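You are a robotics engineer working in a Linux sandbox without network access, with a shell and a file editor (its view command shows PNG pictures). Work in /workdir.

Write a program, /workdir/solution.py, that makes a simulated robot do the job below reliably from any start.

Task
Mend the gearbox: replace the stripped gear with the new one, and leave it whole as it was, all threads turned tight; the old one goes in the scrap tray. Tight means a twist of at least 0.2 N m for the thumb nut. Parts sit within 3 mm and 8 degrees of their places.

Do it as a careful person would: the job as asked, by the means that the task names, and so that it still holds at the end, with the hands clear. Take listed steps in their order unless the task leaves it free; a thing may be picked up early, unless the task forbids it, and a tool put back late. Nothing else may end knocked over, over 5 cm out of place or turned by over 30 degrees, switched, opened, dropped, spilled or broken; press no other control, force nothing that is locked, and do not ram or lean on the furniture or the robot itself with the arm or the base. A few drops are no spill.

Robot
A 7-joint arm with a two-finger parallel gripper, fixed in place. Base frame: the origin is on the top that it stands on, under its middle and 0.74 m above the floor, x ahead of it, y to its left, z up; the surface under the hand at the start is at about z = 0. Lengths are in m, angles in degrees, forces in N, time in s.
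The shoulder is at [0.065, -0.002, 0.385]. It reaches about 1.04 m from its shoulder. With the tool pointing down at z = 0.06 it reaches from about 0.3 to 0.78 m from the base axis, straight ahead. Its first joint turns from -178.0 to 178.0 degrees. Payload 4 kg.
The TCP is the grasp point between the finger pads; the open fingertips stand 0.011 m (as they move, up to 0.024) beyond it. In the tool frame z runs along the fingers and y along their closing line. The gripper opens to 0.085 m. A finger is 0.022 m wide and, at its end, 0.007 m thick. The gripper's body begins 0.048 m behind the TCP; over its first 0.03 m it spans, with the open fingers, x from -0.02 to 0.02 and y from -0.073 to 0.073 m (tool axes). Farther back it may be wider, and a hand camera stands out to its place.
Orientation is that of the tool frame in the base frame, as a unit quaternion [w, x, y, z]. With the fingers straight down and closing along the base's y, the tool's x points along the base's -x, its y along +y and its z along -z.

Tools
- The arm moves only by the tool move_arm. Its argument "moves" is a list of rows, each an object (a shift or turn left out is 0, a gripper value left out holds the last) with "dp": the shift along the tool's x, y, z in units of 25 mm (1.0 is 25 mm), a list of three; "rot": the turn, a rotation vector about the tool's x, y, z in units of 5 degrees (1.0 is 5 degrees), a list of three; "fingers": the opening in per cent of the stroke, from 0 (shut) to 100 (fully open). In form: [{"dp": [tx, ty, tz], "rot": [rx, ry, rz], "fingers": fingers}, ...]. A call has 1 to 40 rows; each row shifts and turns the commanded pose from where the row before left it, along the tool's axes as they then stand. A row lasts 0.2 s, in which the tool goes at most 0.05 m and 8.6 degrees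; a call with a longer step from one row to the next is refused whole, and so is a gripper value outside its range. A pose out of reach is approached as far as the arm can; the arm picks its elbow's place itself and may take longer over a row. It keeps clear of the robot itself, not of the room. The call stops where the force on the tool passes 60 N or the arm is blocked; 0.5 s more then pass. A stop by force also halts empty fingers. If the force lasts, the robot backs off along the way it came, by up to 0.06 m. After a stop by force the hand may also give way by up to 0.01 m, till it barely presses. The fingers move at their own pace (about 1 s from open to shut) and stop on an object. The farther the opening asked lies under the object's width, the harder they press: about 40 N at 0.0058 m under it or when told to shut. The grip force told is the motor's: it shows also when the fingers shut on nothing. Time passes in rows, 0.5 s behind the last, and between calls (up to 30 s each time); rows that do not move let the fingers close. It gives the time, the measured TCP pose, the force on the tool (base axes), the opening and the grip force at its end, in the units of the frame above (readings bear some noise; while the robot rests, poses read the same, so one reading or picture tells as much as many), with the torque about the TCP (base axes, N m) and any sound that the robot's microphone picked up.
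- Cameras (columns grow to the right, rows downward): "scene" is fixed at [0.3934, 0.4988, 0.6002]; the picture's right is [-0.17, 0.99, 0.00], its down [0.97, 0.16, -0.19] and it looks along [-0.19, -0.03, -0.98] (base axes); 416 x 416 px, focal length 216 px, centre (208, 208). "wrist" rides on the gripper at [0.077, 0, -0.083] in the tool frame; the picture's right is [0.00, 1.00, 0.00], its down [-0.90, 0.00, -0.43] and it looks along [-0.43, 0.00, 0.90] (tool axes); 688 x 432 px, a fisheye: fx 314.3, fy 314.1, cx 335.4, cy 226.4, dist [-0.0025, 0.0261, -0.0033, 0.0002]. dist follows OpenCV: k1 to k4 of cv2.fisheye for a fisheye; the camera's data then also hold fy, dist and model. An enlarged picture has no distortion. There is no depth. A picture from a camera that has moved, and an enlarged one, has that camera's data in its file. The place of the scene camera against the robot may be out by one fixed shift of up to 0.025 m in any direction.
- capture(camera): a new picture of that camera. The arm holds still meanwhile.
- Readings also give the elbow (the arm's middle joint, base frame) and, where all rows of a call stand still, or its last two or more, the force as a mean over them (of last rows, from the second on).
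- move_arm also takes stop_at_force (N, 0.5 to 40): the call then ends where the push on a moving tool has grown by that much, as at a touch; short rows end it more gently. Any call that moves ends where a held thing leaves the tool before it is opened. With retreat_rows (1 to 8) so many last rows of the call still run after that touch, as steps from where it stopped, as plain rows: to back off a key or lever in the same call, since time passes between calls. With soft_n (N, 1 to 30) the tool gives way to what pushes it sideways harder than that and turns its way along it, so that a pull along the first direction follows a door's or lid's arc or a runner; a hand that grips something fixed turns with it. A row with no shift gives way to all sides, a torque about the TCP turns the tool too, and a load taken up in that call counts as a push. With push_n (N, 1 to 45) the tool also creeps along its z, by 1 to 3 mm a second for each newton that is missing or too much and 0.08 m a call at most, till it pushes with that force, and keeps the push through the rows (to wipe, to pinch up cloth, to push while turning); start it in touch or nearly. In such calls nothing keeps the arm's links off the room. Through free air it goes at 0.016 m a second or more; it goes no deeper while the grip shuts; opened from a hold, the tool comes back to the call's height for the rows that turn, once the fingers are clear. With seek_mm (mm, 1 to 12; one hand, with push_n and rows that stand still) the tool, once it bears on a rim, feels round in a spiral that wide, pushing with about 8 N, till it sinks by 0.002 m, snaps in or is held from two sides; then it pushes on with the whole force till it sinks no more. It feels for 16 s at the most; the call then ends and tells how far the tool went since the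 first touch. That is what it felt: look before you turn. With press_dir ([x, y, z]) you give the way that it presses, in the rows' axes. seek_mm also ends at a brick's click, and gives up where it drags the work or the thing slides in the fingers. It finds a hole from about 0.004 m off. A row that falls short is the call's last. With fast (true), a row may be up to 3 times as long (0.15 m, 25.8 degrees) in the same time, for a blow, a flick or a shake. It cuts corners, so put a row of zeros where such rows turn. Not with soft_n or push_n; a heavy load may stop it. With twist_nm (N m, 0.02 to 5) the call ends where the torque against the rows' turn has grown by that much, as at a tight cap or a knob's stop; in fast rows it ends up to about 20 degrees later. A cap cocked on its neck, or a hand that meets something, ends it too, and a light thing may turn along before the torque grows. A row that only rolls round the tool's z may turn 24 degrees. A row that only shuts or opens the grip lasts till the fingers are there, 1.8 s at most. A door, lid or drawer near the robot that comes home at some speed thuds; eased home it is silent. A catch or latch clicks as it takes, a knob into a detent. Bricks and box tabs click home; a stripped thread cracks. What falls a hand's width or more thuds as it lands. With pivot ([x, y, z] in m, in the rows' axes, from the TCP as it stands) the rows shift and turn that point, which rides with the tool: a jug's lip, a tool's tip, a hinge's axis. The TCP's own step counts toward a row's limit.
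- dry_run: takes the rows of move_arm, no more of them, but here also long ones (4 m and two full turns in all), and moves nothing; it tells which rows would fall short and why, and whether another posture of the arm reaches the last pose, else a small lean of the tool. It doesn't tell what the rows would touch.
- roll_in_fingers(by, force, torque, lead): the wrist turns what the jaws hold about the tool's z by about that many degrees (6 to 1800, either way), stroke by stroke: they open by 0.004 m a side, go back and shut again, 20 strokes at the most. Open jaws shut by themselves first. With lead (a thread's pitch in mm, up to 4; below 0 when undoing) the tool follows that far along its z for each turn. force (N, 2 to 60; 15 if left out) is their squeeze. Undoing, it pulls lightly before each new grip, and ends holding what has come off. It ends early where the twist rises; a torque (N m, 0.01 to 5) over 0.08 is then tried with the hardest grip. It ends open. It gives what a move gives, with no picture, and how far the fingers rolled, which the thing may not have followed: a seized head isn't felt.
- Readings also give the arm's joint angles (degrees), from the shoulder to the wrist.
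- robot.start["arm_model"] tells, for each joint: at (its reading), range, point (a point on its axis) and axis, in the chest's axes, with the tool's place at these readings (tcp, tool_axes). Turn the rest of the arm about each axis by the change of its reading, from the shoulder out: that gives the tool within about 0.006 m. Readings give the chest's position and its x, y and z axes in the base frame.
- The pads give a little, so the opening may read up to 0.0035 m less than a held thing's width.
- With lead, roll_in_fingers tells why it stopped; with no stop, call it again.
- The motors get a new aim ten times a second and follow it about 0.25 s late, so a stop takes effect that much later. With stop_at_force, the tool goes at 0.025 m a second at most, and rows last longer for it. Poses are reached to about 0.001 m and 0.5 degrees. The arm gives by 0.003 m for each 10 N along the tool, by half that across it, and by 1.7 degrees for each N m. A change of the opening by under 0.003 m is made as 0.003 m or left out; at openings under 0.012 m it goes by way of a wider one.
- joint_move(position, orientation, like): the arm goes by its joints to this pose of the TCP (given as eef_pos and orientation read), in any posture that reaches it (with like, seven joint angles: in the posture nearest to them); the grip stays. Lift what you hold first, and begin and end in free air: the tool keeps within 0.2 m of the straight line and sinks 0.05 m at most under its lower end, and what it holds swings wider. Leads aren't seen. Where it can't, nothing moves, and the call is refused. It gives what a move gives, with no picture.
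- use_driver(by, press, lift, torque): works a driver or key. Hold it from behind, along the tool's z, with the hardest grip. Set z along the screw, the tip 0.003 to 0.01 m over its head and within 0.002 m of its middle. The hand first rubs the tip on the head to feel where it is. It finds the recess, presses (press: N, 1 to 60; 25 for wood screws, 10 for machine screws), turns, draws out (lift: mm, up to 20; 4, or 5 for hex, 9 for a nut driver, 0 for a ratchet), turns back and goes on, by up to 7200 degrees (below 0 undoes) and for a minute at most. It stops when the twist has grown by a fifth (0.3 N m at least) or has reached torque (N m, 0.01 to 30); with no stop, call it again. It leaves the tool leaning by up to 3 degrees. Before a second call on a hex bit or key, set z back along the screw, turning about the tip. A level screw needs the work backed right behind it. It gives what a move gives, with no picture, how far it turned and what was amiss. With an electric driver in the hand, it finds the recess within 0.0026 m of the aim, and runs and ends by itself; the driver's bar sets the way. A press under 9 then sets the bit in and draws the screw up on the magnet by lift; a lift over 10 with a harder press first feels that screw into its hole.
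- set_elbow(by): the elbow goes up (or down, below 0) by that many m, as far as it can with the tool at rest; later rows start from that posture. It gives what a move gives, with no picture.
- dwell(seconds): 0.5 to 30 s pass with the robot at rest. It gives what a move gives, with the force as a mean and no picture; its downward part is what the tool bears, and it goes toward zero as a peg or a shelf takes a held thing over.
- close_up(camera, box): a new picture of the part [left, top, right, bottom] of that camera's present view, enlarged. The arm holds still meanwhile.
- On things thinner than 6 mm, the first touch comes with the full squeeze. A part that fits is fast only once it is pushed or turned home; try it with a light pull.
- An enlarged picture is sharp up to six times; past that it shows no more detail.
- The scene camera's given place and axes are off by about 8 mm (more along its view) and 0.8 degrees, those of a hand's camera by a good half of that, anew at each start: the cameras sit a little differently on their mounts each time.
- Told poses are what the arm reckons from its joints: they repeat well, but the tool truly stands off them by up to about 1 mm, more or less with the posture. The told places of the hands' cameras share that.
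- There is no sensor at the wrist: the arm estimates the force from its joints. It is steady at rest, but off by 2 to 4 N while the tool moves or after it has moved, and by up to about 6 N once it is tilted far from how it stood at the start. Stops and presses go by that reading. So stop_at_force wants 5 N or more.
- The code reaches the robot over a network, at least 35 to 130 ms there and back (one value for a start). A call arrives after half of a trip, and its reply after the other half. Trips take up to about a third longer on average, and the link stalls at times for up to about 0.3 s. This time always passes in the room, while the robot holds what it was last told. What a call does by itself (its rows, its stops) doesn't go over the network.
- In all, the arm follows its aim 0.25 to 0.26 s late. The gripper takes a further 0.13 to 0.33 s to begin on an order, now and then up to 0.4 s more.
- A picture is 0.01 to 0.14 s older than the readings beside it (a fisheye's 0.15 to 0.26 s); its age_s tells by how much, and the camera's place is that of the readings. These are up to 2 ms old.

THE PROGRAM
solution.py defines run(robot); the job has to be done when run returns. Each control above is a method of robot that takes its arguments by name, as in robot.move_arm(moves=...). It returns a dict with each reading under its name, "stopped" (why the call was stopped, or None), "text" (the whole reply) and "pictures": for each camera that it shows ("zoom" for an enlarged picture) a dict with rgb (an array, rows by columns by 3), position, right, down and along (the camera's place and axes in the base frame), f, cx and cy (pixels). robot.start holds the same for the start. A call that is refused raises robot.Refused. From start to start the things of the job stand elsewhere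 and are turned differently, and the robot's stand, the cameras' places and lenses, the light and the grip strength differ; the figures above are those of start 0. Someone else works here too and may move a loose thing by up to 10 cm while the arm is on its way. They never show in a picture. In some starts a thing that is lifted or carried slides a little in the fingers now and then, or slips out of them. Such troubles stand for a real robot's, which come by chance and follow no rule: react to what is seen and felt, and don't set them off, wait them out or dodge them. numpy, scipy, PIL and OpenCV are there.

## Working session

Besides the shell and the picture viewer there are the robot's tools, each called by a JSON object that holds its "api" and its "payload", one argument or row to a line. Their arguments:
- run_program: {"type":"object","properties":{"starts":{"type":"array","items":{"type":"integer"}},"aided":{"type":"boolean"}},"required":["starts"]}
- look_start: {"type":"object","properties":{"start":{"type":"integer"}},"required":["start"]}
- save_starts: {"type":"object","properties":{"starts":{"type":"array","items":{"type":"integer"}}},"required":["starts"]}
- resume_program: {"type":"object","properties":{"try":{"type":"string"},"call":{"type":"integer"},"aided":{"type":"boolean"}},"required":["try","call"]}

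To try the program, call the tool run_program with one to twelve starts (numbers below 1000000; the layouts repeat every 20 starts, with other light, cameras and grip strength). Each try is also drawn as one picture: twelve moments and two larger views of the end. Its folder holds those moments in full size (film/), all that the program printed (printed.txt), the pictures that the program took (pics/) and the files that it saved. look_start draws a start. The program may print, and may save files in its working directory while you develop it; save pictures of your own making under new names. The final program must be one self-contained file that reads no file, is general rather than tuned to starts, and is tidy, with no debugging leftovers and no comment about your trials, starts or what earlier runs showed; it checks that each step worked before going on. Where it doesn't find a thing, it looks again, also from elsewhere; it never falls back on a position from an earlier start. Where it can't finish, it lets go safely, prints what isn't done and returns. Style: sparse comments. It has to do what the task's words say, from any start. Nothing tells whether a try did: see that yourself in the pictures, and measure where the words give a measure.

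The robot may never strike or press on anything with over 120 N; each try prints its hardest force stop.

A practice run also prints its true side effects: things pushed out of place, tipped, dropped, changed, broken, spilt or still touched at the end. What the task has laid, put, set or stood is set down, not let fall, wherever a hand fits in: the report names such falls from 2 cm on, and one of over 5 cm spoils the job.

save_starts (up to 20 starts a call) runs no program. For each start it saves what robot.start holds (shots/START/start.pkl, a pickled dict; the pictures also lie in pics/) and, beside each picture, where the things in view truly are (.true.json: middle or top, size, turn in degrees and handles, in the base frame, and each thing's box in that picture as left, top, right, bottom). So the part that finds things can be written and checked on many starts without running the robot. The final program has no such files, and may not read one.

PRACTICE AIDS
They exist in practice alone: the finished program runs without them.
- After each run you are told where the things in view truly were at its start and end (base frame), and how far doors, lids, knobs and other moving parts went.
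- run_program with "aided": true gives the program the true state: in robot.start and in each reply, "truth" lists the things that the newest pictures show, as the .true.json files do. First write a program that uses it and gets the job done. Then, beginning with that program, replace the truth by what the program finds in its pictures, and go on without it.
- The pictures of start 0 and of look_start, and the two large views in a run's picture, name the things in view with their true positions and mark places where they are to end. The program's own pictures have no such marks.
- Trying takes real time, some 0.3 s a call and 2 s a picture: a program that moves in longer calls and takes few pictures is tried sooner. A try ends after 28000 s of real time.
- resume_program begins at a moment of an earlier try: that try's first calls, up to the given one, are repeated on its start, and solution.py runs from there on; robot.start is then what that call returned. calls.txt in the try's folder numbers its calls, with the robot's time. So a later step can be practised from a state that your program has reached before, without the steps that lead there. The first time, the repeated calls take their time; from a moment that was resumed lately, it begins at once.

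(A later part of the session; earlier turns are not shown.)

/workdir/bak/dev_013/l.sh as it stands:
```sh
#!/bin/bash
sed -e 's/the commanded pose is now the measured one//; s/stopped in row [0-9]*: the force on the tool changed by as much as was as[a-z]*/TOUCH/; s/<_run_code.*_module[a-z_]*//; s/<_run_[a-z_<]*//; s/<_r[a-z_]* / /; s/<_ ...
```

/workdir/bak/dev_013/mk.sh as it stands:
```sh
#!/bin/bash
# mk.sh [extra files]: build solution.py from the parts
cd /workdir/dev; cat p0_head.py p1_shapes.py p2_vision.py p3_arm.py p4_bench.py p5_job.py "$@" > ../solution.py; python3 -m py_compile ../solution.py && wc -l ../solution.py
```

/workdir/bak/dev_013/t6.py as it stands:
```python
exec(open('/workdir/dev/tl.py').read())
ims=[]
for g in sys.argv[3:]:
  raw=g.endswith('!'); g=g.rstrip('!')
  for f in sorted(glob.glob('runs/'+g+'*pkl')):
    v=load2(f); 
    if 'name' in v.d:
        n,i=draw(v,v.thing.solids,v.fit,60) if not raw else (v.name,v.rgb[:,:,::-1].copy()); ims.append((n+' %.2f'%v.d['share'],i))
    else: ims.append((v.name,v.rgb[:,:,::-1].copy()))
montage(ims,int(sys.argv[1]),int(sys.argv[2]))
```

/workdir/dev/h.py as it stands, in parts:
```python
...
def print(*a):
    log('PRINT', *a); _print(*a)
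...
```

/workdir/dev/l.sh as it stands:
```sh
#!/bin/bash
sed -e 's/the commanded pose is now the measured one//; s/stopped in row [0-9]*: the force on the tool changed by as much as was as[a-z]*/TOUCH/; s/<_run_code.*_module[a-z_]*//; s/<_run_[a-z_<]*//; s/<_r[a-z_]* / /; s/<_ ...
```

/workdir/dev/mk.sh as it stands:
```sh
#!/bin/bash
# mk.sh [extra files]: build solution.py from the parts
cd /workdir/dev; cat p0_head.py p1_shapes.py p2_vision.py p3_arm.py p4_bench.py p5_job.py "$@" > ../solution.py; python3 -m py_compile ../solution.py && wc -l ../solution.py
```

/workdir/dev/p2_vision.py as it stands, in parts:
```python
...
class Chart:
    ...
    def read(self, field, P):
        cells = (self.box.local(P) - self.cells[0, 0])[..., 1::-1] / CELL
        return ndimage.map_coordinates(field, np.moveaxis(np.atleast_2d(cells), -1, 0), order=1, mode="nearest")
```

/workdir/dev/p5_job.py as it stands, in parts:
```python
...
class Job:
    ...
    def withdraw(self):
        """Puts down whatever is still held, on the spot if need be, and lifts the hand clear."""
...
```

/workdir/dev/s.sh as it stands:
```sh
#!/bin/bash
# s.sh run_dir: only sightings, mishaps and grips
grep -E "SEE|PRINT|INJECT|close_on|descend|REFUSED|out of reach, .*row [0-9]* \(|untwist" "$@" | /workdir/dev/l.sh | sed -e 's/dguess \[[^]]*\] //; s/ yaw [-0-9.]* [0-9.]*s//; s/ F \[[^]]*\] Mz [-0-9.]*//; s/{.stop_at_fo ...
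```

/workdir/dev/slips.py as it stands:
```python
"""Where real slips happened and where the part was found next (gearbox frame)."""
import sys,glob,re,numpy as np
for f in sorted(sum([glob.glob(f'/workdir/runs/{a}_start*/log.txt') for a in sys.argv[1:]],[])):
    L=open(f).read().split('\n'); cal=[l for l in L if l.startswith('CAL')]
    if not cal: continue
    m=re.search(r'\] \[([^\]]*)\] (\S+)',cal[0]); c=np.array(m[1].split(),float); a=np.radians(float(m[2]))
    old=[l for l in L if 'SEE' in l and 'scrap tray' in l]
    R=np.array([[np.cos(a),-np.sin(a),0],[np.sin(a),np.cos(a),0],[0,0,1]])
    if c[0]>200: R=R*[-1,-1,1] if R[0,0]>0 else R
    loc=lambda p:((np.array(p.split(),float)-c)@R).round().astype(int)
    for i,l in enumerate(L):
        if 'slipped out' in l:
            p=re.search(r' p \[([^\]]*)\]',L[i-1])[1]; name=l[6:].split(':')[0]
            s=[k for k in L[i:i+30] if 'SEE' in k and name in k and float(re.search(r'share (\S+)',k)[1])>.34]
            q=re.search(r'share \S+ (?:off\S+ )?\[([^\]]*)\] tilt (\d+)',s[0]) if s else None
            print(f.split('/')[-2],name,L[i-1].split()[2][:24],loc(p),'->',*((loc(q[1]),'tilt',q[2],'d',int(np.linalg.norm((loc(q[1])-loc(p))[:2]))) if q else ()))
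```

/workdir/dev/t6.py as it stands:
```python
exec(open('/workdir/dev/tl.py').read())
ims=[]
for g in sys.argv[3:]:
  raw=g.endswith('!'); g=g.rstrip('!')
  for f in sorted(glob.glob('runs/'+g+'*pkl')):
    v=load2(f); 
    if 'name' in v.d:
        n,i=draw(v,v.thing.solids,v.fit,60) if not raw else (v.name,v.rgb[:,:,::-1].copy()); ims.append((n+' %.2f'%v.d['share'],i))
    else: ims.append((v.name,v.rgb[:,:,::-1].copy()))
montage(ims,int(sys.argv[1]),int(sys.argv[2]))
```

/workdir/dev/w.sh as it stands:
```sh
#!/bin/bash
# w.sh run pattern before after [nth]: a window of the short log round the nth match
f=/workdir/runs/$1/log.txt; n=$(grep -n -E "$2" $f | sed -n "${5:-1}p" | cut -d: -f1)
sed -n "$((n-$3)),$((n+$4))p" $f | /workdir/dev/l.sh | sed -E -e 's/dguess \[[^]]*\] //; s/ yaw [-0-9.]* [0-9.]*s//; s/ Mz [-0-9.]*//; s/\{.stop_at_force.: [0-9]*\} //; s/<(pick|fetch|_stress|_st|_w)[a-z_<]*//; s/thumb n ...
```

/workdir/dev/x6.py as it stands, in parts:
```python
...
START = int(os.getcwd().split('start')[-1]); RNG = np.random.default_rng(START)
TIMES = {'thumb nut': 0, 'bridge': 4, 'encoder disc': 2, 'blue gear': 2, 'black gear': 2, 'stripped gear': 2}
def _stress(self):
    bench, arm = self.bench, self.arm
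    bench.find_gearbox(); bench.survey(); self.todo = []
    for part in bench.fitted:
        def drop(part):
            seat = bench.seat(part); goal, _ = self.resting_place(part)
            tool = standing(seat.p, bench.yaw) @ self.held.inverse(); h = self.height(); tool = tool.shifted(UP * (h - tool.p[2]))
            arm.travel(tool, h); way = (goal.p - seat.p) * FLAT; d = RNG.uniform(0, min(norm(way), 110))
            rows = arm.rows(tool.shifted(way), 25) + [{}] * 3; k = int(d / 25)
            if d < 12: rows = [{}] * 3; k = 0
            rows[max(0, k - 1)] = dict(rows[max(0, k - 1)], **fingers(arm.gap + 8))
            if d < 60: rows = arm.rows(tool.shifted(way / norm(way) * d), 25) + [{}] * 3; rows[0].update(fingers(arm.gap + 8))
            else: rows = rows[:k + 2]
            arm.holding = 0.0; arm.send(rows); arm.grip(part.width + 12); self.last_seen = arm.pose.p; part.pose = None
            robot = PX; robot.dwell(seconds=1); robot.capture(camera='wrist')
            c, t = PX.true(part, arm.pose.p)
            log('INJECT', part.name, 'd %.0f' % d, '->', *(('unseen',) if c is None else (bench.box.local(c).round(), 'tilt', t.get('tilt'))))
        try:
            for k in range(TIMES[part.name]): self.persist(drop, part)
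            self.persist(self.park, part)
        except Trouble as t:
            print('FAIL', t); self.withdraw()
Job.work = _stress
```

```bash
cd /workdir; ls -d runs/020_*; grep -h -E "INJECT|FAIL" runs/020_*/log.txt | dev/l.sh | grep -E "bridge|FAIL" | cut -c1-100; dev/mk.sh h.py x6.py
```

```text
runs/020_start40
runs/020_start41
runs/020_start42
runs/020_start43
runs/020_start44
runs/020_start45
runs/020_start52
runs/020_start53
INJECT bridge d 80 -> [1. -71. 8.] tilt 0
PRINT FAIL the bridge can't be managed
PRINT FAIL the black gear can't be managed
INJECT bridge d 105 -> [3. -159. 14.] tilt 90
PRINT FAIL the bridge can't be managed
PRINT FAIL the blue gear can't be managed
PRINT FAIL the black gear can't be managed
PRINT FAIL the stripped gear can't be managed
INJECT bridge d 85 -> [1. -68. 8.] tilt 0
PRINT FAIL the bridge can't be managed
PRINT FAIL the black gear can't be managed
INJECT bridge d 72 -> [7. -69. 8.] tilt 0
INJECT bridge d 5 -> [21. -101. 16.] tilt 71
INJECT bridge d 2 -> [-0. -91. 8.] tilt 0
INJECT bridge d 92 -> [-0. -69. 8.] tilt 0
PRINT FAIL the bridge can't be managed
INJECT bridge d 13 -> [-12. -105. 17.] tilt 6
INJECT bridge d 28 -> [12. -75. 8.] tilt 0
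INJECT bridge d 45 -> [11. -44. 47.] tilt 90
PRINT FAIL the bridge can't be managed
PRINT FAIL the blue gear can't be managed
PRINT FAIL the stripped gear can't be managed
INJECT bridge d 63 -> [-1. -87. 10.] tilt 177
PRINT FAIL the bridge can't be managed
PRINT FAIL the encoder disc can't be managed
INJECT bridge d 68 -> [21. -92. 8.] tilt 180
PRINT FAIL the bridge can't be managed
PRINT FAIL the encoder disc can't be managed
PRINT FAIL the blue gear can't be managed
PRINT FAIL the stripped gear can't be managed
INJECT bridge d 1 -> [27. 101. 8.] tilt 180
PRINT FAIL the bridge can't be managed
PRINT FAIL the blue gear can't be managed
PRINT FAIL the black gear can't be managed
1575 ../solution.py
```

```bash
cd /workdir && python3 - <<'E'
s=open('dev/x6.py').read()
s=s.replace("""TIMES = {'thumb nut': 0, 'bridge': 4, 'encoder disc': 2, 'blue gear': 2, 'black gear': 2, 'stripped gear': 2}""",
"""TIMES = {'thumb nut': 0, 'bridge': 5} if START % 2 == 0 else {'thumb nut': 0, 'bridge': 0, 'encoder disc': 2, 'blue gear': 2, 'black gear': 2, 'stripped gear': 2}""")
s=s.replace("""    for part in bench.fitted:
""","""    for part in bench.fitted:
        if part.name not in TIMES: break
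""")
s=s.replace("print('FAIL', t); self.withdraw()","print('FAIL', t); self.withdraw(); break")
open('dev/x6.py','w').write(s)
E
dev/mk.sh h.py x6.py
```

```text
1576 ../solution.py
```

{"api": "run_program", "payload": {
  "starts": [40,42,44,52,41,45,47,53],
  "aided": true
}}

```text
start 40: the program ran to its end; ended at 483 s after 236 calls; force stops 0; side effects: none; picture: runs/022_start40/film.png
truly, at the start (base frame, m): new gear middle [0.114, 0.255, 0.025], turned 3.0 degrees; black gear middle [0.301, 0.335, 0.064], turned -135.0 degrees; blue gear middle [0.273, 0.307, 0.061], turned -132.0 degrees; encoder disc middle [0.273, 0.307, 0.077], turned -135.0 degrees; bearing bridge middle [0.301, 0.335, 0.093], turned -135.0 degrees; thumb nut middle [0.362, 0.396, 0.097], turned -135.0 degrees; thumb nut middle [0.24, 0.274, 0.097], turned -135.0 degrees; stripped gear middle [0.33, 0.363, 0.059], turned -135.0 degrees; scrap top [0.528, 0.491, 0.004], turned -135.0 degrees
truly, at the end (base frame, m): new gear middle [0.114, 0.255, 0.025], turned 3.0 degrees; black gear middle [0.301, 0.335, 0.064], turned -135.0 degrees; blue gear middle [0.273, 0.307, 0.061], turned -132.0 degrees; encoder disc middle [0.273, 0.307, 0.077], turned -135.0 degrees; bearing bridge middle [0.244, 0.395, 0.008], turned -135.0 degrees; thumb nut middle [0.387, 0.477, 0.009], turned -128.0 degrees; thumb nut middle [0.174, 0.39, 0.009], turned -127.0 degrees; stripped gear middle [0.33, 0.363, 0.059], turned -135.0 degrees; scrap top [0.528, 0.491, 0.004], turned -135.0 degrees; scrap tray middle [0.528, 0.491, 0.014], turned -135.0 degrees; leaflet middle [0.552, 0.123, 0.133], turned -137.0 degrees
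bridge: there is no way to grip the bridge
bridge: there is no way to grip the bridge
bridge: there is no way to grip the bridge
bridge: there is no way to grip the bridge
FAIL the bridge can't be managed
The gearbox is mended.

start 42: the program ran to its end; ended at 345 s after 144 calls; force stops 0; side effects: none; picture: runs/022_start42/film.png
truly, at the start (base frame, m): new gear middle [0.404, 0.149, 0.025], turned 106.0 degrees; black gear middle [0.372, 0.264, 0.064], turned -135.0 degrees; blue gear middle [0.344, 0.236, 0.061], turned -132.0 degrees; encoder disc middle [0.344, 0.236, 0.077], turned -135.0 degrees; bearing bridge middle [0.372, 0.264, 0.093], turned -135.0 degrees; thumb nut middle [0.433, 0.325, 0.097], turned -135.0 degrees; thumb nut middle [0.311, 0.204, 0.097], turned -135.0 degrees; stripped gear middle [0.4, 0.293, 0.059], turned -135.0 degrees; scrap top [0.598, 0.42, 0.004], turned -135.0 degrees; leaflet middle [0.537, 0.046, 0.133], turned -136.0 degrees; notebook middle [0.298, -0.269, 0.007], turned -49.0 degrees
truly, at the end (base frame, m): new gear middle [0.404, 0.149, 0.025], turned 106.0 degrees; black gear middle [0.372, 0.264, 0.064], turned -135.0 degrees; blue gear middle [0.344, 0.236, 0.061], turned -132.0 degrees; encoder disc middle [0.344, 0.236, 0.077], turned -135.0 degrees; bearing bridge middle [0.326, 0.313, 0.008], turned -135.0 degrees; thumb nut middle [0.457, 0.407, 0.009], turned -117.0 degrees; thumb nut middle [0.295, 0.33, 0.009], turned -98.0 degrees; stripped gear middle [0.4, 0.293, 0.059], turned -135.0 degrees; scrap top [0.598, 0.42, 0.004], turned -135.0 degrees; leaflet middle [0.537, 0.046, 0.133], turned -136.0 degrees; scrap tray middle [0.598, 0.42, 0.014], turned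 -135.0 degrees
bridge: there is no way to grip the bridge
bridge: there is no way to grip the bridge
bridge: there is no way to grip the bridge
bridge: there is no way to grip the bridge
FAIL the bridge can't be managed
The gearbox is mended.

start 44: the program ran to its end; ended at 450 s after 205 calls; force stops 0; side effects: none; picture: runs/022_start44/film.png
truly, at the start (base frame, m): new gear middle [0.218, -0.799, 0.025], turned -171.0 degrees; black gear middle [0.126, -0.5, 0.064], turned -90.0 degrees; blue gear middle [0.126, -0.54, 0.061], turned -87.0 degrees; encoder disc middle [0.126, -0.54, 0.077], turned -90.0 degrees; bearing bridge middle [0.126, -0.5, 0.093], turned -90.0 degrees; thumb nut middle [0.126, -0.414, 0.097], turned -90.0 degrees; thumb nut middle [0.126, -0.586, 0.097], turned -90.0 degrees; stripped gear middle [0.126, -0.46, 0.059], turned -90.0 degrees; scrap top [0.176, -0.23, 0.004], turned -90.0 degrees; leaflet middle [0.398, -0.415, 0.133], turned -104.0 degrees; scrap tray middle [0.176, -0.23, 0.014], turned -90.0 degrees
truly, at the end (base frame, m): new gear middle [0.218, -0.799, 0.025], turned -171.0 degrees; black gear middle [0.126, -0.5, 0.064], turned -90.0 degrees; blue gear middle [0.127, -0.54, 0.061], turned -87.0 degrees; encoder disc middle [0.126, -0.54, 0.077], turned -89.0 degrees; bearing bridge middle [0.037, -0.508, 0.01], turned -87.0 degrees; thumb nut middle [0.02, -0.401, 0.009], turned -159.0 degrees; thumb nut middle [0.087, -0.661, 0.009], turned 137.0 degrees; stripped gear middle [0.126, -0.46, 0.059], turned -90.0 degrees; scrap top [0.176, -0.23, 0.004], turned -90.0 degrees; leaflet middle [0.398, -0.415, 0.133], turned -104.0 degrees
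bridge: it slipped out of the fingers
bridge: the bridge lies on its back
bridge: the bridge lies on its back
bridge: the bridge lies on its back
bridge: the bridge lies on its back
FAIL the bridge can't be managed
The gearbox is mended.

start 52: the program ran to its end; ended at 331 s after 149 calls; force stops 0; side effects: none; picture: runs/022_start52/film.png
truly, at the start (base frame, m): new gear middle [0.049, -0.804, 0.025], turned -124.0 degrees; black gear middle [0.026, -0.5, 0.064], turned -90.0 degrees; blue gear middle [0.026, -0.54, 0.061], turned -87.0 degrees; encoder disc middle [0.026, -0.54, 0.077], turned -90.0 degrees; bearing bridge middle [0.026, -0.5, 0.093], turned -90.0 degrees; thumb nut middle [0.026, -0.414, 0.097], turned -90.0 degrees; thumb nut middle [0.026, -0.586, 0.097], turned -90.0 degrees; stripped gear middle [0.026, -0.46, 0.059], turned -90.0 degrees; scrap top [0.076, -0.23, 0.004], turned -90.0 degrees; leaflet middle [0.278, -0.394, 0.133], turned -81.0 degrees; scrap tray middle [0.076, -0.23, 0.014], turned -90.0 degrees
truly, at the end (base frame, m): new gear middle [0.049, -0.804, 0.025], turned -124.0 degrees; black gear middle [0.026, -0.5, 0.064], turned -90.0 degrees; blue gear middle [0.026, -0.54, 0.061], turned -87.0 degrees; encoder disc middle [0.026, -0.54, 0.077], turned -90.0 degrees; bearing bridge middle [-0.108, -0.521, 0.008], turned -66.0 degrees; thumb nut middle [-0.075, -0.381, 0.009], turned -68.0 degrees; thumb nut middle [-0.013, -0.661, 0.009], turned -71.0 degrees; stripped gear middle [0.026, -0.46, 0.059], turned -90.0 degrees; scrap top [0.076, -0.23, 0.004], turned -90.0 degrees; leaflet middle [0.278, -0.394, 0.133], turned -81.0 degrees
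bridge: the bridge lies on its back
bridge: the bridge lies on its back
bridge: the bridge lies on its back
bridge: the bridge lies on its back
FAIL the bridge can't be managed
The gearbox is mended.

start 41: the program ran to its end; ended at 1026 s after 545 calls; force stops 0; side effects: none; picture: runs/022_start41/film.png
truly, at the start (base frame, m): new gear middle [0.352, -0.15, 0.025], turned 95.0 degrees; black gear middle [0.45, -0.076, 0.064], turned -180.0 degrees; blue gear middle [0.41, -0.076, 0.061], turned -177.0 degrees; encoder disc middle [0.41, -0.076, 0.077], turned 180.0 degrees; bearing bridge middle [0.45, -0.076, 0.093], turned 180.0 degrees; thumb nut middle [0.536, -0.076, 0.097], turned 180.0 degrees; thumb nut middle [0.364, -0.076, 0.097], turned 180.0 degrees; stripped gear middle [0.49, -0.076, 0.059], turned 180.0 degrees; scrap top [0.72, -0.126, 0.004], turned 180.0 degrees; leaflet middle [0.553, -0.307, 0.133], turned -180.0 degrees
truly, at the end (base frame, m): new gear middle [0.352, -0.15, 0.025], turned 95.0 degrees; black gear middle [0.599, 0.106, 0.021], turned 58.0 degrees; blue gear middle [0.644, 0.036, 0.009], turned -152.0 degrees; encoder disc middle [0.562, 0.036, 0.007], turned 71.0 degrees; bearing bridge middle [0.449, 0.095, 0.008], turned 179.0 degrees; thumb nut middle [0.61, -0.035, 0.009], turned -155.0 degrees; thumb nut middle [0.455, 0.029, 0.009], turned 180.0 degrees; stripped gear middle [0.679, 0.106, 0.025], turned 158.0 degrees; scrap top [0.72, -0.126, 0.004], turned 180.0 degrees; scrap tray middle [0.72, -0.126, 0.014], turned 180.0 degrees
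The gearbox is mended.

start 45: the program ran to its end; ended at 992 s after 518 calls; force stops 0; side effects: none; picture: runs/022_start45/film.png
truly, at the start (base frame, m): new gear middle [0.124, -0.681, 0.025], turned 153.0 degrees; black gear middle [0.126, -0.5, 0.064], turned -90.0 degrees; blue gear middle [0.126, -0.54, 0.061], turned -87.0 degrees; encoder disc middle [0.126, -0.54, 0.077], turned -90.0 degrees; bearing bridge middle [0.126, -0.5, 0.093], turned -90.0 degrees; thumb nut middle [0.126, -0.414, 0.097], turned -90.0 degrees; thumb nut middle [0.126, -0.586, 0.097], turned -90.0 degrees; stripped gear middle [0.126, -0.46, 0.059], turned -90.0 degrees; scrap top [0.176, -0.23, 0.004], turned -90.0 degrees; leaflet middle [0.394, -0.552, 0.133], turned -78.0 degrees; scrap tray middle [0.176, -0.23, 0.014], turned -90.0 degrees
truly, at the end (base frame, m): new gear middle [0.124, -0.681, 0.025], turned 153.0 degrees; black gear middle [0.006, -0.341, 0.021], turned -119.0 degrees; blue gear middle [0.016, -0.501, 0.009], turned 68.0 degrees; encoder disc middle [0.015, -0.581, 0.007], turned 10.0 degrees; bearing bridge middle [-0.054, -0.498, 0.008], turned -90.0 degrees; thumb nut middle [0.026, -0.401, 0.009], turned -86.0 degrees; thumb nut middle [0.066, -0.651, 0.009], turned 134.0 degrees; stripped gear middle [0.086, -0.331, 0.025], turned -141.0 degrees; scrap top [0.176, -0.23, 0.004], turned -90.0 degrees; scrap tray middle [0.176, -0.23, 0.014], turned -90.0 degrees; leaflet middle [0.394, -0.552, 0.133], turned -78.0 degrees
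encoder disc: it slipped out of the fingers
The gearbox is mended.

start 47: the program ran to its end; ended at 646 s after 314 calls; force stops 0; side effects: none; picture: runs/022_start47/film.png
truly, at the start (base frame, m): new gear middle [0.048, -0.632, 0.025], turned 72.0 degrees; black gear middle [0.126, -0.5, 0.064], turned -90.0 degrees; blue gear middle [0.126, -0.54, 0.061], turned -87.0 degrees; encoder disc middle [0.126, -0.54, 0.077], turned -90.0 degrees; bearing bridge middle [0.126, -0.5, 0.093], turned -90.0 degrees; thumb nut middle [0.126, -0.414, 0.097], turned -90.0 degrees; thumb nut middle [0.126, -0.586, 0.097], turned -90.0 degrees; stripped gear middle [0.126, -0.46, 0.059], turned -90.0 degrees; scrap top [0.223, -0.494, 0.004], turned -94.0 degrees; leaflet middle [0.437, -0.471, 0.133], turned -85.0 degrees; scrap tray middle [0.223, -0.494, 0.014], turned -94.0 degrees
truly, at the end (base frame, m): new gear middle [0.048, -0.633, 0.025], turned 73.0 degrees; black gear middle [0.126, -0.5, 0.064], turned -90.0 degrees; blue gear middle [0.009, -0.592, 0.009], turned -92.0 degrees; encoder disc middle [-0.035, -0.659, 0.007], turned 78.0 degrees; bearing bridge middle [-0.045, -0.51, 0.008], turned -91.0 degrees; thumb nut middle [0.026, -0.401, 0.009], turned -85.0 degrees; thumb nut middle [0.106, -0.67, 0.009], turned -18.0 degrees; stripped gear middle [0.126, -0.46, 0.059], turned -90.0 degrees; scrap top [0.223, -0.494, 0.004], turned -94.0 degrees; scrap tray middle [0.223, -0.494, 0.014], turned -94.0 degrees
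blue gear: the fingers missed the blue gear
blue gear: the fingers missed the blue gear
blue gear: the fingers missed the blue gear
blue gear: the fingers missed the blue gear
FAIL the blue gear can't be managed
The gearbox is mended.

start 53: the program ran to its end; ended at 742 s after 401 calls; force stops 0; side effects: none; picture: runs/022_start53/film.png
truly, at the start (base frame, m): new gear middle [0.31, 0.394, 0.025], turned -154.0 degrees; black gear middle [0.372, 0.264, 0.064], turned -135.0 degrees; blue gear middle [0.344, 0.236, 0.061], turned -132.0 degrees; encoder disc middle [0.344, 0.236, 0.077], turned -135.0 degrees; bearing bridge middle [0.372, 0.264, 0.093], turned -135.0 degrees; thumb nut middle [0.433, 0.325, 0.097], turned -135.0 degrees; thumb nut middle [0.311, 0.204, 0.097], turned -135.0 degrees; stripped gear middle [0.4, 0.293, 0.059], turned -135.0 degrees; scrap top [0.598, 0.42, 0.004], turned -135.0 degrees; leaflet middle [0.561, 0.078, 0.133], turned -128.0 degrees
truly, at the end (base frame, m): new gear middle [0.307, 0.396, 0.025], turned -154.0 degrees; black gear middle [0.351, 0.366, 0.017], turned 167.0 degrees; blue gear middle [0.381, 0.428, 0.009], turned -173.0 degrees; encoder disc middle [0.239, 0.358, 0.007], turned -67.0 degrees; bearing bridge middle [0.38, 0.526, 0.008], turned -135.0 degrees; thumb nut middle [0.456, 0.405, 0.009], turned -113.0 degrees; thumb nut middle [0.294, 0.329, 0.009], turned -98.0 degrees; stripped gear middle [0.4, 0.293, 0.059], turned -135.0 degrees; scrap top [0.598, 0.42, 0.004], turned -135.0 degrees; scrap tray middle [0.598, 0.42, 0.014], turned -135.0 degrees; leaflet middle [0.561, 0.078, 0.133], turned -128.0 degrees
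black gear: the black gear can't be made out from close by
black gear: the black gear can't be made out from close by
black gear: the black gear can't be made out from close by
black gear: the black gear can't be made out from close by
FAIL the black gear can't be managed
The gearbox is mended.
```

```bash
cd /workdir; for s in 40 42 44 52; do echo == $s; grep -E "INJECT|PRINT|drag" runs/022_start$s/log.txt | dev/l.sh | sed -E 's/ q \[[^]]*\]//' | cut -c1-170; done; python3 dev/slips.py 022
```

```text
== 40
INJECT bridge d 80 -> [4. -69. 8.] tilt 0
144 325 travel<drag<pick<fetch<_stress p [245.8 381.3 143.4] F [-0.3, 1.5, -1.5] Mz 0.2 gap 0.0 ['stops so far: 1']
145 327 travel<drag<pick<fetch<_stress p [246.3 380.8 58.1] F [-0.9, 0.0, 1.2] Mz 0.08 gap 0.0 ['stops so far: 1']
146 330 drag<pick<fetch<_stress {'stop_at_force': 6} p [247. 381.8 28.4] F [-1.1, 1.6, -0.1] Mz -0.01 gap 0.0 TOUCH ['stops so far: 1']
147 332 drag<pick<fetch<_stress {'push_n': 7} p [226. 403.6 28.] F [-0.4, -0.6, 7.9] Mz 0.19 gap 0.0 ['stops so far: 1']
148 334 rise<drag<pick<fetch<_stress p [225.3 402.9 141.1] F [-1.3, 0.5, 0.0] Mz 0.1 gap 0.0 ['stops so far: 1']
INJECT bridge d 76 -> [-2. -80. 8.] tilt 0
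171 375 travel<drag<pick<fetch<_stress p [242.6 394.1 144.2] F [-2.5, 1.3, -1.0] Mz 0.11 gap 0.0 ['stops so far: 1']
172 376 travel<drag<pick<fetch<_stress p [243.6 394.1 58.4] F [-1.8, 1.1, -0.2] Mz 0.05 gap 0.0 ['stops so far: 1']
173 378 drag<pick<fetch<_stress {'stop_at_force': 6} p [243. 394.9 39.2] F [-2.0, 0.4, 1.4] Mz 0.1 gap 0.0 TOUCH ['stops so far: 1']
174 380 drag<pick<fetch<_stress {'push_n': 7} p [221.1 415.5 31.2] F [-1.3, 1.8, -1.4] Mz 0.31 gap 0.0 ['stops so far: 1']
175 382 rise<drag<pick<fetch<_stress p [222. 415.5 144.9] F [-0.8, 0.0, 0.0] Mz 0.06 gap 0.0 ['stops so far: 1']
181 394 travel<drag<pick<fetch<_stress p [242.9 392.8 143.7] F [-1.4, -0.5, 0.2] Mz 0.16 gap 0.0 ['stops so far: 1']
182 396 travel<drag<pick<fetch<_stress p [243.4 393.7 57.7] F [-1.8, 0.2, -0.1] Mz 0.14 gap 0.0 ['stops so far: 1']
183 398 drag<pick<fetch<_stress {'stop_at_force': 6} p [243.2 393.1 39.4] F [1.2, 1.4, 0.5] Mz 0.12 gap 0.0 TOUCH ['stops so far: 1']
184 400 drag<pick<fetch<_stress {'push_n': 7} p [222.3 414.5 32.4] F [-0.5, 1.7, -0.8] Mz 0.05 gap 0.0 ['stops so far: 1']
185 402 rise<drag<pick<fetch<_stress p [222.4 414.4 144.6] F [-0.9, 1.3, -1.2] Mz 0.07 gap 0.0 ['stops so far: 1']
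191 414 travel<drag<pick<fetch<_stress p [242.2 394.9 143.1] F [-0.8, 1.2, 1.2] Mz 0.21 gap 0.0 ['stops so far: 1']
192 415 travel<drag<pick<fetch<_stress p [242.7 395.6 57.9] F [-1.2, 0.2, 0.7] Mz 0.23 gap 0.0 ['stops so far: 1']
193 417 drag<pick<fetch<_stress {'stop_at_force': 6} p [241.9 395.2 39.3] F [-0.3, 0.5, 1.2] Mz 0.17 gap 0.0 TOUCH ['stops so far: 1']
194 419 drag<pick<fetch<_stress {'push_n': 7} p [220.5 416.7 31.5] F [-0.4, -1.5, -1.7] Mz 0.17 gap 0.0 ['stops so far: 1']
195 422 rise<drag<pick<fetch<_stress p [220.9 416.6 145.2] F [-0.4, 1.7, 0.3] Mz 0.11 gap 0.0 ['stops so far: 1']
PRINT bridge: there is no way to grip the bridge
PRINT bridge: there is no way to grip the bridge
PRINT bridge: there is no way to grip the bridge
PRINT bridge: there is no way to grip the bridge
PRINT FAIL the bridge can't be managed
PRINT The gearbox is mended.
== 42
INJECT bridge d 85 -> [-2. -67. 8.] tilt 0
PRINT bridge: there is no way to grip the bridge
PRINT bridge: there is no way to grip the bridge
PRINT bridge: there is no way to grip the bridge
PRINT bridge: there is no way to grip the bridge
PRINT FAIL the bridge can't be managed
PRINT The gearbox is mended.
== 44
PRINT bridge: it slipped out of the fingers
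INJECT bridge d 13 -> [-14. -118. 17.] tilt 6
INJECT bridge d 28 -> [2. -147. 8.] tilt 0
INJECT bridge d 45 -> [6. -89. 10.] tilt 178
PRINT bridge: the bridge lies on its back
PRINT bridge: the bridge lies on its back
PRINT bridge: the bridge lies on its back
PRINT bridge: the bridge lies on its back
PRINT FAIL the bridge can't be managed
PRINT The gearbox is mended.
== 52
INJECT bridge d 68 -> [21. -134. 8.] tilt 180
PRINT bridge: the bridge lies on its back
PRINT bridge: the bridge lies on its back
PRINT bridge: the bridge lies on its back
PRINT bridge: the bridge lies on its back
PRINT FAIL the bridge can't be managed
PRINT The gearbox is mended.
022_start44 bridge pull<lift<pick<fetch<_st [  0   0 133] -> [ 1  0 85] tilt 1 d 1
022_start45 encoder disc travel<hover<park<fetch< [  75 -134  150] -> [-58 -97  -1] tilt 1 d 138
```

```bash
cd /workdir && for s in 41 45 47 53; do echo == $s; grep -E "INJECT|PRINT" runs/022_start$s/log.txt | dev/l.sh | cut -c1-100; done; dev/w.sh 022_start47 "INJECT blue" 0 40 | grep -E "SEE|INJECT|PRINT|close_on|pick " ; dev/s.sh runs/022_start53/log.txt | tail -32
```

```text
== 41
INJECT encoder disc d 105 -> [-55. -150. 19.] tilt 30
INJECT encoder disc d 84 -> [-10. -68. 23.] tilt 45
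INJECT blue gear d 14 -> [35. -143. 11.] tilt 170
INJECT blue gear d 91 -> [69. -125. 9.] tilt 0
INJECT black gear d 93 -> [-42. -90. 17.] tilt 119
INJECT black gear d 38 -> [-64. -79. 17.] tilt 119
INJECT stripped gear d 56 -> [-224. -218. 25.] tilt 0
INJECT stripped gear d 66 -> [-69. -139. 16.] tilt 111
PRINT The gearbox is mended.
== 45
INJECT encoder disc d 63 -> [64. -115. 7.] tilt 180
PRINT encoder disc: it slipped out of the fingers
INJECT encoder disc d 58 -> [73. -112. 7.] tilt 0
INJECT blue gear d 84 -> [0. -116. 9.] tilt 180
INJECT blue gear d 89 -> [11. -81. 9.] tilt 0
INJECT black gear d 56 -> [-53. -149. 18.] tilt 125
INJECT black gear d 86 -> [-92. -145. 17.] tilt 119
INJECT stripped gear d 88 -> [-199. -66. 25.] tilt 0
INJECT stripped gear d 65 -> [-69. -93. 16.] tilt 111
PRINT The gearbox is mended.
== 47
INJECT encoder disc d 82 -> [13. -136. 8.] tilt 175
INJECT encoder disc d 83 -> [81. -129. 7.] tilt 0
INJECT blue gear d 51 -> [93. -117. 9.] tilt 180
PRINT blue gear: the fingers missed the blue gear
PRINT blue gear: the fingers missed the blue gear
PRINT blue gear: the fingers missed the blue gear
PRINT blue gear: the fingers missed the blue gear
PRINT FAIL the blue gear can't be managed
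PRINT The gearbox is mended.
== 53
INJECT encoder disc d 1 -> [40. -1. 77.] tilt 0
INJECT encoder disc d 79 -> [-46. -94. 11.] tilt 9
INJECT blue gear d 36 -> [67. -159. 9.] tilt 180
INJECT blue gear d 103 -> [-50. -88. 13.] tilt 8
INJECT black gear d 12 -> [-57. -88. 17.] tilt 119
PRINT black gear: the black gear can't be made out from close by
PRINT black gear: the black gear can't be made out from close by
PRINT black gear: the black gear can't be made out from close by
PRINT black gear: the black gear can't be made out from close by
PRINT FAIL the black gear can't be managed
PRINT The gearbox is mended.
INJECT blue d 51 -> [93 -117 9.] tilt 180
 SEE 35 spot blue share 0.48 off0 [7 -591 8] tilt 1 ERR [-1 0 8] tilt 180
 SEE 36 confirm blue share 0.50 off0 [8 -591 11] tilt 0 ERR [-0 0 11] tilt 180
pick p [8 -591 79] F [-1 -1 -0] gap 46 q [-91 59 7 73 -8 48 10] 
pick p [8 -591 44] F [-0 -1 2] gap 46 q [-91 62 7 73 -8 44 10] 
grip<close_on p [8 -591 44] F [-0 -1 2] gap 0 q [-91 62 7 73 -8 44 10] 
grip<check_grip<close_on p [8 -591 44] F [-0 -1 2] gap 34 q [-91 62 7 73 -8 44 10] 
pick p [8 -590 90.] F [-0 -1 -2] gap 34 q [-91 58 7 73 -8 49 10] 
PRINT blue: the fingers missed the blue gear
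 SEE 38 spot blue share 0.48 off0 [8 -591 8.] tilt 1 ERR [-0 0 8.] tilt 180
 SEE 39 confirm blue share 0.50 off0 [8 -591 11] tilt 0 ERR [-0 0 11] tilt 180
pick p [8 -591 80] F [0 -1 0] gap 46 q [-91 58 7 73 -8 47 11] 
pick p [8 -591 44] F [0 -1 0] gap 46 q [-91 62 7 73 -9 45 11] 
grip<close_on p [8 -591 44] F [0 -1 0] gap 0 q [-91 62 7 73 -9 45 11] 
grip<check_grip<close_on p [8 -591 44] F [0 -1 0] gap 34 q [-91 62 7 73 -9 45 11] 
pick p [8 -591 90] F [-0 -2 -1] gap 34 q [-91 58 8 73 -9 49 11] 
PRINT blue: the fingers missed the blue gear
 SEE 41 spot blue share 0.49 off0 [8 -591 9] tilt 1 ERR [-0 1 9] tilt 180
 SEE 42 confirm blue share 0.51 off0 [8 -591 11] tilt 0 ERR [-0 0 11] tilt 180
pick p [8 -591 79] F [-0 -1 -0] gap 46 q [-91 59 7 72 -8 48 10] 
pick p [8 -591 45] F [0 -0 0] gap 46 q [-91 62 7 73 -8 44 11] 
grip<close_on p [9 -591 44] F [0 -0 0] gap 0 q [-91 62 7 73 -8 44 11] 
grip<check_grip<close_on p [9 -591 44] F [0 -0 0] gap 34 q [-91 62 7 73 -8 44 11] 
pick p [9 -590 90] F [-1 -2 -2] gap 34 q [-91 58 7 73 -8 48 10] 
PRINT blue: the fingers missed the blue gear
 SEE 44 spot blue share 0.48 off0 [8 -591 8] tilt 1 ERR [-0 0 8] tilt 180
PRINT black gear: the black gear can't be made out from close by
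 SEE 47 spot black gear share 0.18 off4 [371.1 368.5 39.8] tilt 180 ERR [20.1 2.5 2.3] tilt 119
 SEE 48 spot black gear share 0.09 off9FLOAT [347.9 279.8 117.3] tilt 82 ERR [-18. -72.4 103.] tilt 119
 SEE 49 spot black gear share 0.20 off7 [314. 393.8 10.8] tilt 35 ERR [-36.4 16.2 10.7] tilt 119
 SEE 50 spot black gear share 0.20 off9 [387.7 416. 37.1] tilt 138 ERR [23.8 54.7 4.8] tilt 119
 SEE 51 spot black gear share 0.09 off10FLOAT [437. 382.1 98.2] tilt 177 ERR [85.4 16.9 60.7] tilt 119
 SEE 53 spot black gear share 0.61 off0 [348.3 384.2 22.9] tilt 119 ERR [-0.1 0.4 -3.9] tilt 119
 SEE 54 confirm black gear share 0.46 off0 [349.5 381.9 27.9] tilt 122 ERR [1.2 -1.3 0.1] tilt 119
 SEE 55 confirm black gear share 0.49 off0 [349.6 382.2 26.2] tilt 119 ERR [1.1 -1.5 -0.9] tilt 119
 SEE 56 confirm black gear share 0.46 off0 [349.5 382.2 28.5] tilt 121 ERR [1.2 -1.1 0.8] tilt 119
 SEE 57 confirm black gear share 0.50 off0 [349.7 382.2 26.3] tilt 119 ERR [1.2 -1.5 -0.7] tilt 119
 SEE 58 confirm black gear share 0.45 off0 [349.3 382. 28.1] tilt 122 ERR [1.1 -1.2 0.4] tilt 119
 SEE 59 confirm black gear share 0.50 off0 [349.6 382.4 26.4] tilt 119 ERR [1.1 -1.3 -0.6] tilt 119
PRINT black gear: the black gear can't be made out from close by
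 SEE 61 spot black gear share 0.58 off0 [348.6 383.8 23.5] tilt 118 ERR [0.2 -0. -3.3] tilt 119
 SEE 62 confirm black gear share 0.47 off0 [349.2 382.1 28.1] tilt 122 ERR [1. -1.2 0.4] tilt 119
 SEE 63 confirm black gear share 0.52 off0 [349.7 382.2 26.6] tilt 119 ERR [1.2 -1.5 -0.5] tilt 119
 SEE 64 confirm black gear share 0.45 off0 [349.3 382.1 28.4] tilt 122 ERR [1.1 -1.2 0.7] tilt 119
 SEE 65 confirm black gear share 0.51 off0 [349.6 382.3 26.5] tilt 119 ERR [1.1 -1.4 -0.6] tilt 119
 SEE 66 confirm black gear share 0.48 off0 [349.5 382.1 28.6] tilt 121 ERR [1.3 -1.1 0.9] tilt 119
 SEE 67 confirm black gear share 0.46 off0 [349.4 381.7 27.5] tilt 122 ERR [1. -1.6 -0.2] tilt 119
PRINT black gear: the black gear can't be made out from close by
 SEE 69 spot black gear share 0.58 off0 [348.5 383.9 22.8] tilt 118 ERR [0.1 0.1 -3.9] tilt 119
 SEE 70 confirm black gear share 0.46 off0 [349.5 381.9 28.1] tilt 121 ERR [1.2 -1.3 0.4] tilt 119
 SEE 71 confirm black gear share 0.51 off0 [349.4 382.3 26.6] tilt 119 ERR [0.9 -1.4 -0.5] tilt 119
 SEE 72 confirm black gear share 0.48 off0 [349.5 382.1 28.3] tilt 122 ERR [1.3 -1.1 0.6] tilt 119
 SEE 73 confirm black gear share 0.50 off0 [349.2 382.1 26.4] tilt 119 ERR [0.8 -1.5 -0.6] tilt 119
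 SEE 74 confirm black gear share 0.45 off0 [349.4 382.1 28.4] tilt 122 ERR [1.1 -1.1 0.7] tilt 119
 SEE 75 confirm black gear share 0.49 off0 [349.4 382. 26.4] tilt 119 ERR [0.9 -1.7 -0.7] tilt 119
PRINT black gear: the black gear can't be made out from close by
PRINT FAIL the black gear can't be managed
PRINT The gearbox is mended.
```

```bash
cd /workdir && cat dev/slips.py; python3 dev/slips.py 012 013 014 015 016 017 018 019 020 021 022
```

```text
"""Where real slips happened and where the part was found next (gearbox frame)."""
import sys,glob,re,numpy as np
for f in sorted(sum([glob.glob(f'/workdir/runs/{a}_start*/log.txt') for a in sys.argv[1:]],[])):
    L=open(f).read().split('\n'); cal=[l for l in L if l.startswith('CAL')]
    if not cal: continue
    m=re.search(r'\] \[([^\]]*)\] (\S+)',cal[0]); c=np.array(m[1].split(),float); a=np.radians(float(m[2]))
    old=[l for l in L if 'SEE' in l and 'scrap tray' in l]
    R=np.array([[np.cos(a),-np.sin(a),0],[np.sin(a),np.cos(a),0],[0,0,1]])
    if c[0]>200: R=R*[-1,-1,1] if R[0,0]>0 else R
    loc=lambda p:((np.array(p.split(),float)-c)@R).round().astype(int)
    for i,l in enumerate(L):
        if 'slipped out' in l:
            p=re.search(r' p \[([^\]]*)\]',L[i-1])[1]; name=l[6:].split(':')[0]
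            s=[k for k in L[i:i+30] if 'SEE' in k and name in k and float(re.search(r'share (\S+)',k)[1])>.34]
            q=re.search(r'share \S+ (?:off\S+ )?\[([^\]]*)\] tilt (\d+)',s[0]) if s else None
            print(f.split('/')[-2],name,L[i-1].split()[2][:24],loc(p),'->',*((loc(q[1]),'tilt',q[2],'d',int(np.linalg.norm((loc(q[1])-loc(p))[:2]))) if q else ()))
013_start12 blue gear rise<lift<pick<fetch<_ru [ -40 -180  123] -> [ -40 -180   -1] tilt 0 d 0
013_start15 thumb nut travel<hover<park<_run_c [-150  -40   86] -> [-150  -32    6] tilt 51 d 8
013_start16 new gear rise<lift<pick<fetch<_ru [ 45 -87 128] -> [ 42 -86   0] tilt 0 d 3
013_start16 thumb nut travel<hover<mount<_run_ [-87  -7 147] -> [-147 -233   -1] tilt 5 d 233
013_start16 thumb nut hover<park<fetch<_run_co [-172 -122   81] -> [-237  -50   -2] tilt 1 d 97
013_start16 thumb nut descend<park<fetch<_run_ [ -25 -105   40] ->
013_start3 thumb nut travel<hover<park<_run_c [ -90 -100  140] -> [-188 -150   -1] tilt 6 d 110
013_start3 thumb nut rise<lift<pick<fetch<_ru [-169 -159  149] -> [-179 -153   18] tilt 174 d 11
013_start4 thumb nut travel<hover<park<_run_c [ -90 -100  146] -> [-94 -86   0] tilt 2 d 14
013_start4 blue gear travel<hover<park<_run_c [ 119 -180  151] -> [ 132 -193   -1] tilt 0 d 18
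013_start6 blue gear rise<lift<pick<fetch<_ru [-181 -180  114] -> [-185 -180   -1] tilt 0 d 4
013_start7 thumb nut rise<lift<pick<fetch<_ru [174   0  54] -> [173  -1   0] tilt 2 d 1
015_start24 thumb nut travel<hover<_h<park<_ru [150 -40 146] -> [155 -20  -2] tilt 5 d 20
015_start24 thumb nut rise<lift<pick<fetch<_ru [160 -26  72] -> [166 -17  17] tilt 179 d 10
015_start35 thumb nut travel<hover<_h<park<fet [  43 -100  147] -> [  43 -112    0] tilt 2 d 12
016_start34 black gear pull<lift<pick<fetch<_w< [  0   0 143] -> [ 1  0 42] tilt 0 d 1
016_start46 encoder disc pull<lift<pick<fetch<_w< [ 40   0 131] -> [-80 -27  14] tilt 180 d 123
020_start44 black gear travel<hover<park<_stres [ -36 -118  171] -> [ 58 -64  90] tilt 100 d 108
021_start101 encoder disc pull<lift<pick<fetch<_w< [ 39   0 126] -> [39  0 70] tilt 0 d 0
022_start44 bridge pull<lift<pick<fetch<_st [  0   0 133] -> [ 1  0 85] tilt 1 d 1
022_start45 encoder disc travel<hover<park<fetch< [  75 -134  150] -> [-58 -97  -1] tilt 1 d 138
```

```bash
cd /workdir && cat dev/off.py; dev/s.sh runs/022_start42/log.txt | tail -12; ls runs/022_start42 | tail -8
```

```text
exec(open('/workdir/dev/tl.py').read())
def offline(run):
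    """A Job with the chart and the things of a saved run, as after the survey."""
    n=int(run.split('start')[-1])%20
    class R_: start=pickle.load(open('/workdir/shots/0/start.pkl','rb')); Refused=KeyError
    job=Job(R_); b=job.bench; V=[load2(f) for f in sorted(glob.glob(f'/workdir/runs/{run}/*.pkl'))[:16]]
    V=[v for v in V if v.d['box']]; b.box=Pose(*V[0].d['box']); az=job.arm.azimuth(b.box.p); b.yaw=az+wrap(2*(heading(b.box.R[:,0])-az))/2
    b.chart=Chart(b.box); job.arm.fix=V[0].d['fix']
    for p in b.fitted: p.pose=b.seat(p)
    for v in [v for v in V if 'wide' in v.name][:2]: b.chart.add(v)
    for v in V:
        for t in (b.tray,b.new):
            if v.d.get('name')==t.name and t.pose is None and v.d['share']>(.27 if t is b.tray else .34) and 'spot' in v.name: t.pose=v.fit
    b.chart.explain(b.tray); b.surveyed=True
    return job
125 305 grip<close_on<_stress p [371.8 264.4 111.9] gap 28.0 q [38 40 -2 113 3 25 1] 
INJECT bridge d 85 -> [-2. -67. 8.] tilt 0
 SEE 13 spot bridge share 0.68 off0 [326.4 313.9 1.2] tilt 12 ERR [1.4 -0.3 0.5] tilt 0
PRINT bridge: there is no way to grip the bridge
 SEE 15 spot bridge share 0.68 off0 [326.4 313.9 1.2] tilt 12 ERR [1.5 -0.2 0.6] tilt 0
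PRINT bridge: there is no way to grip the bridge
 SEE 17 spot bridge share 0.68 off0 [326.4 313.9 1.2] tilt 12 ERR [1.4 -0.2 0.5] tilt 0
PRINT bridge: there is no way to grip the bridge
 SEE 19 spot bridge share 0.67 off0 [326.4 313.9 1.2] tilt 12 ERR [1.4 -0.3 0.5] tilt 0
PRINT bridge: there is no way to grip the bridge
PRINT FAIL the bridge can't be managed
PRINT The gearbox is mended.
019_spot_bridge.pkl
calls.txt
film
film.png
log.txt
pics
printed.txt
solution.py
```

```bash
cd /workdir && python3 dev/t6.py 2 640 022_start42/013 022_start42/013! 022_start47/035 022_start47/036
```

```text
(no output)
```

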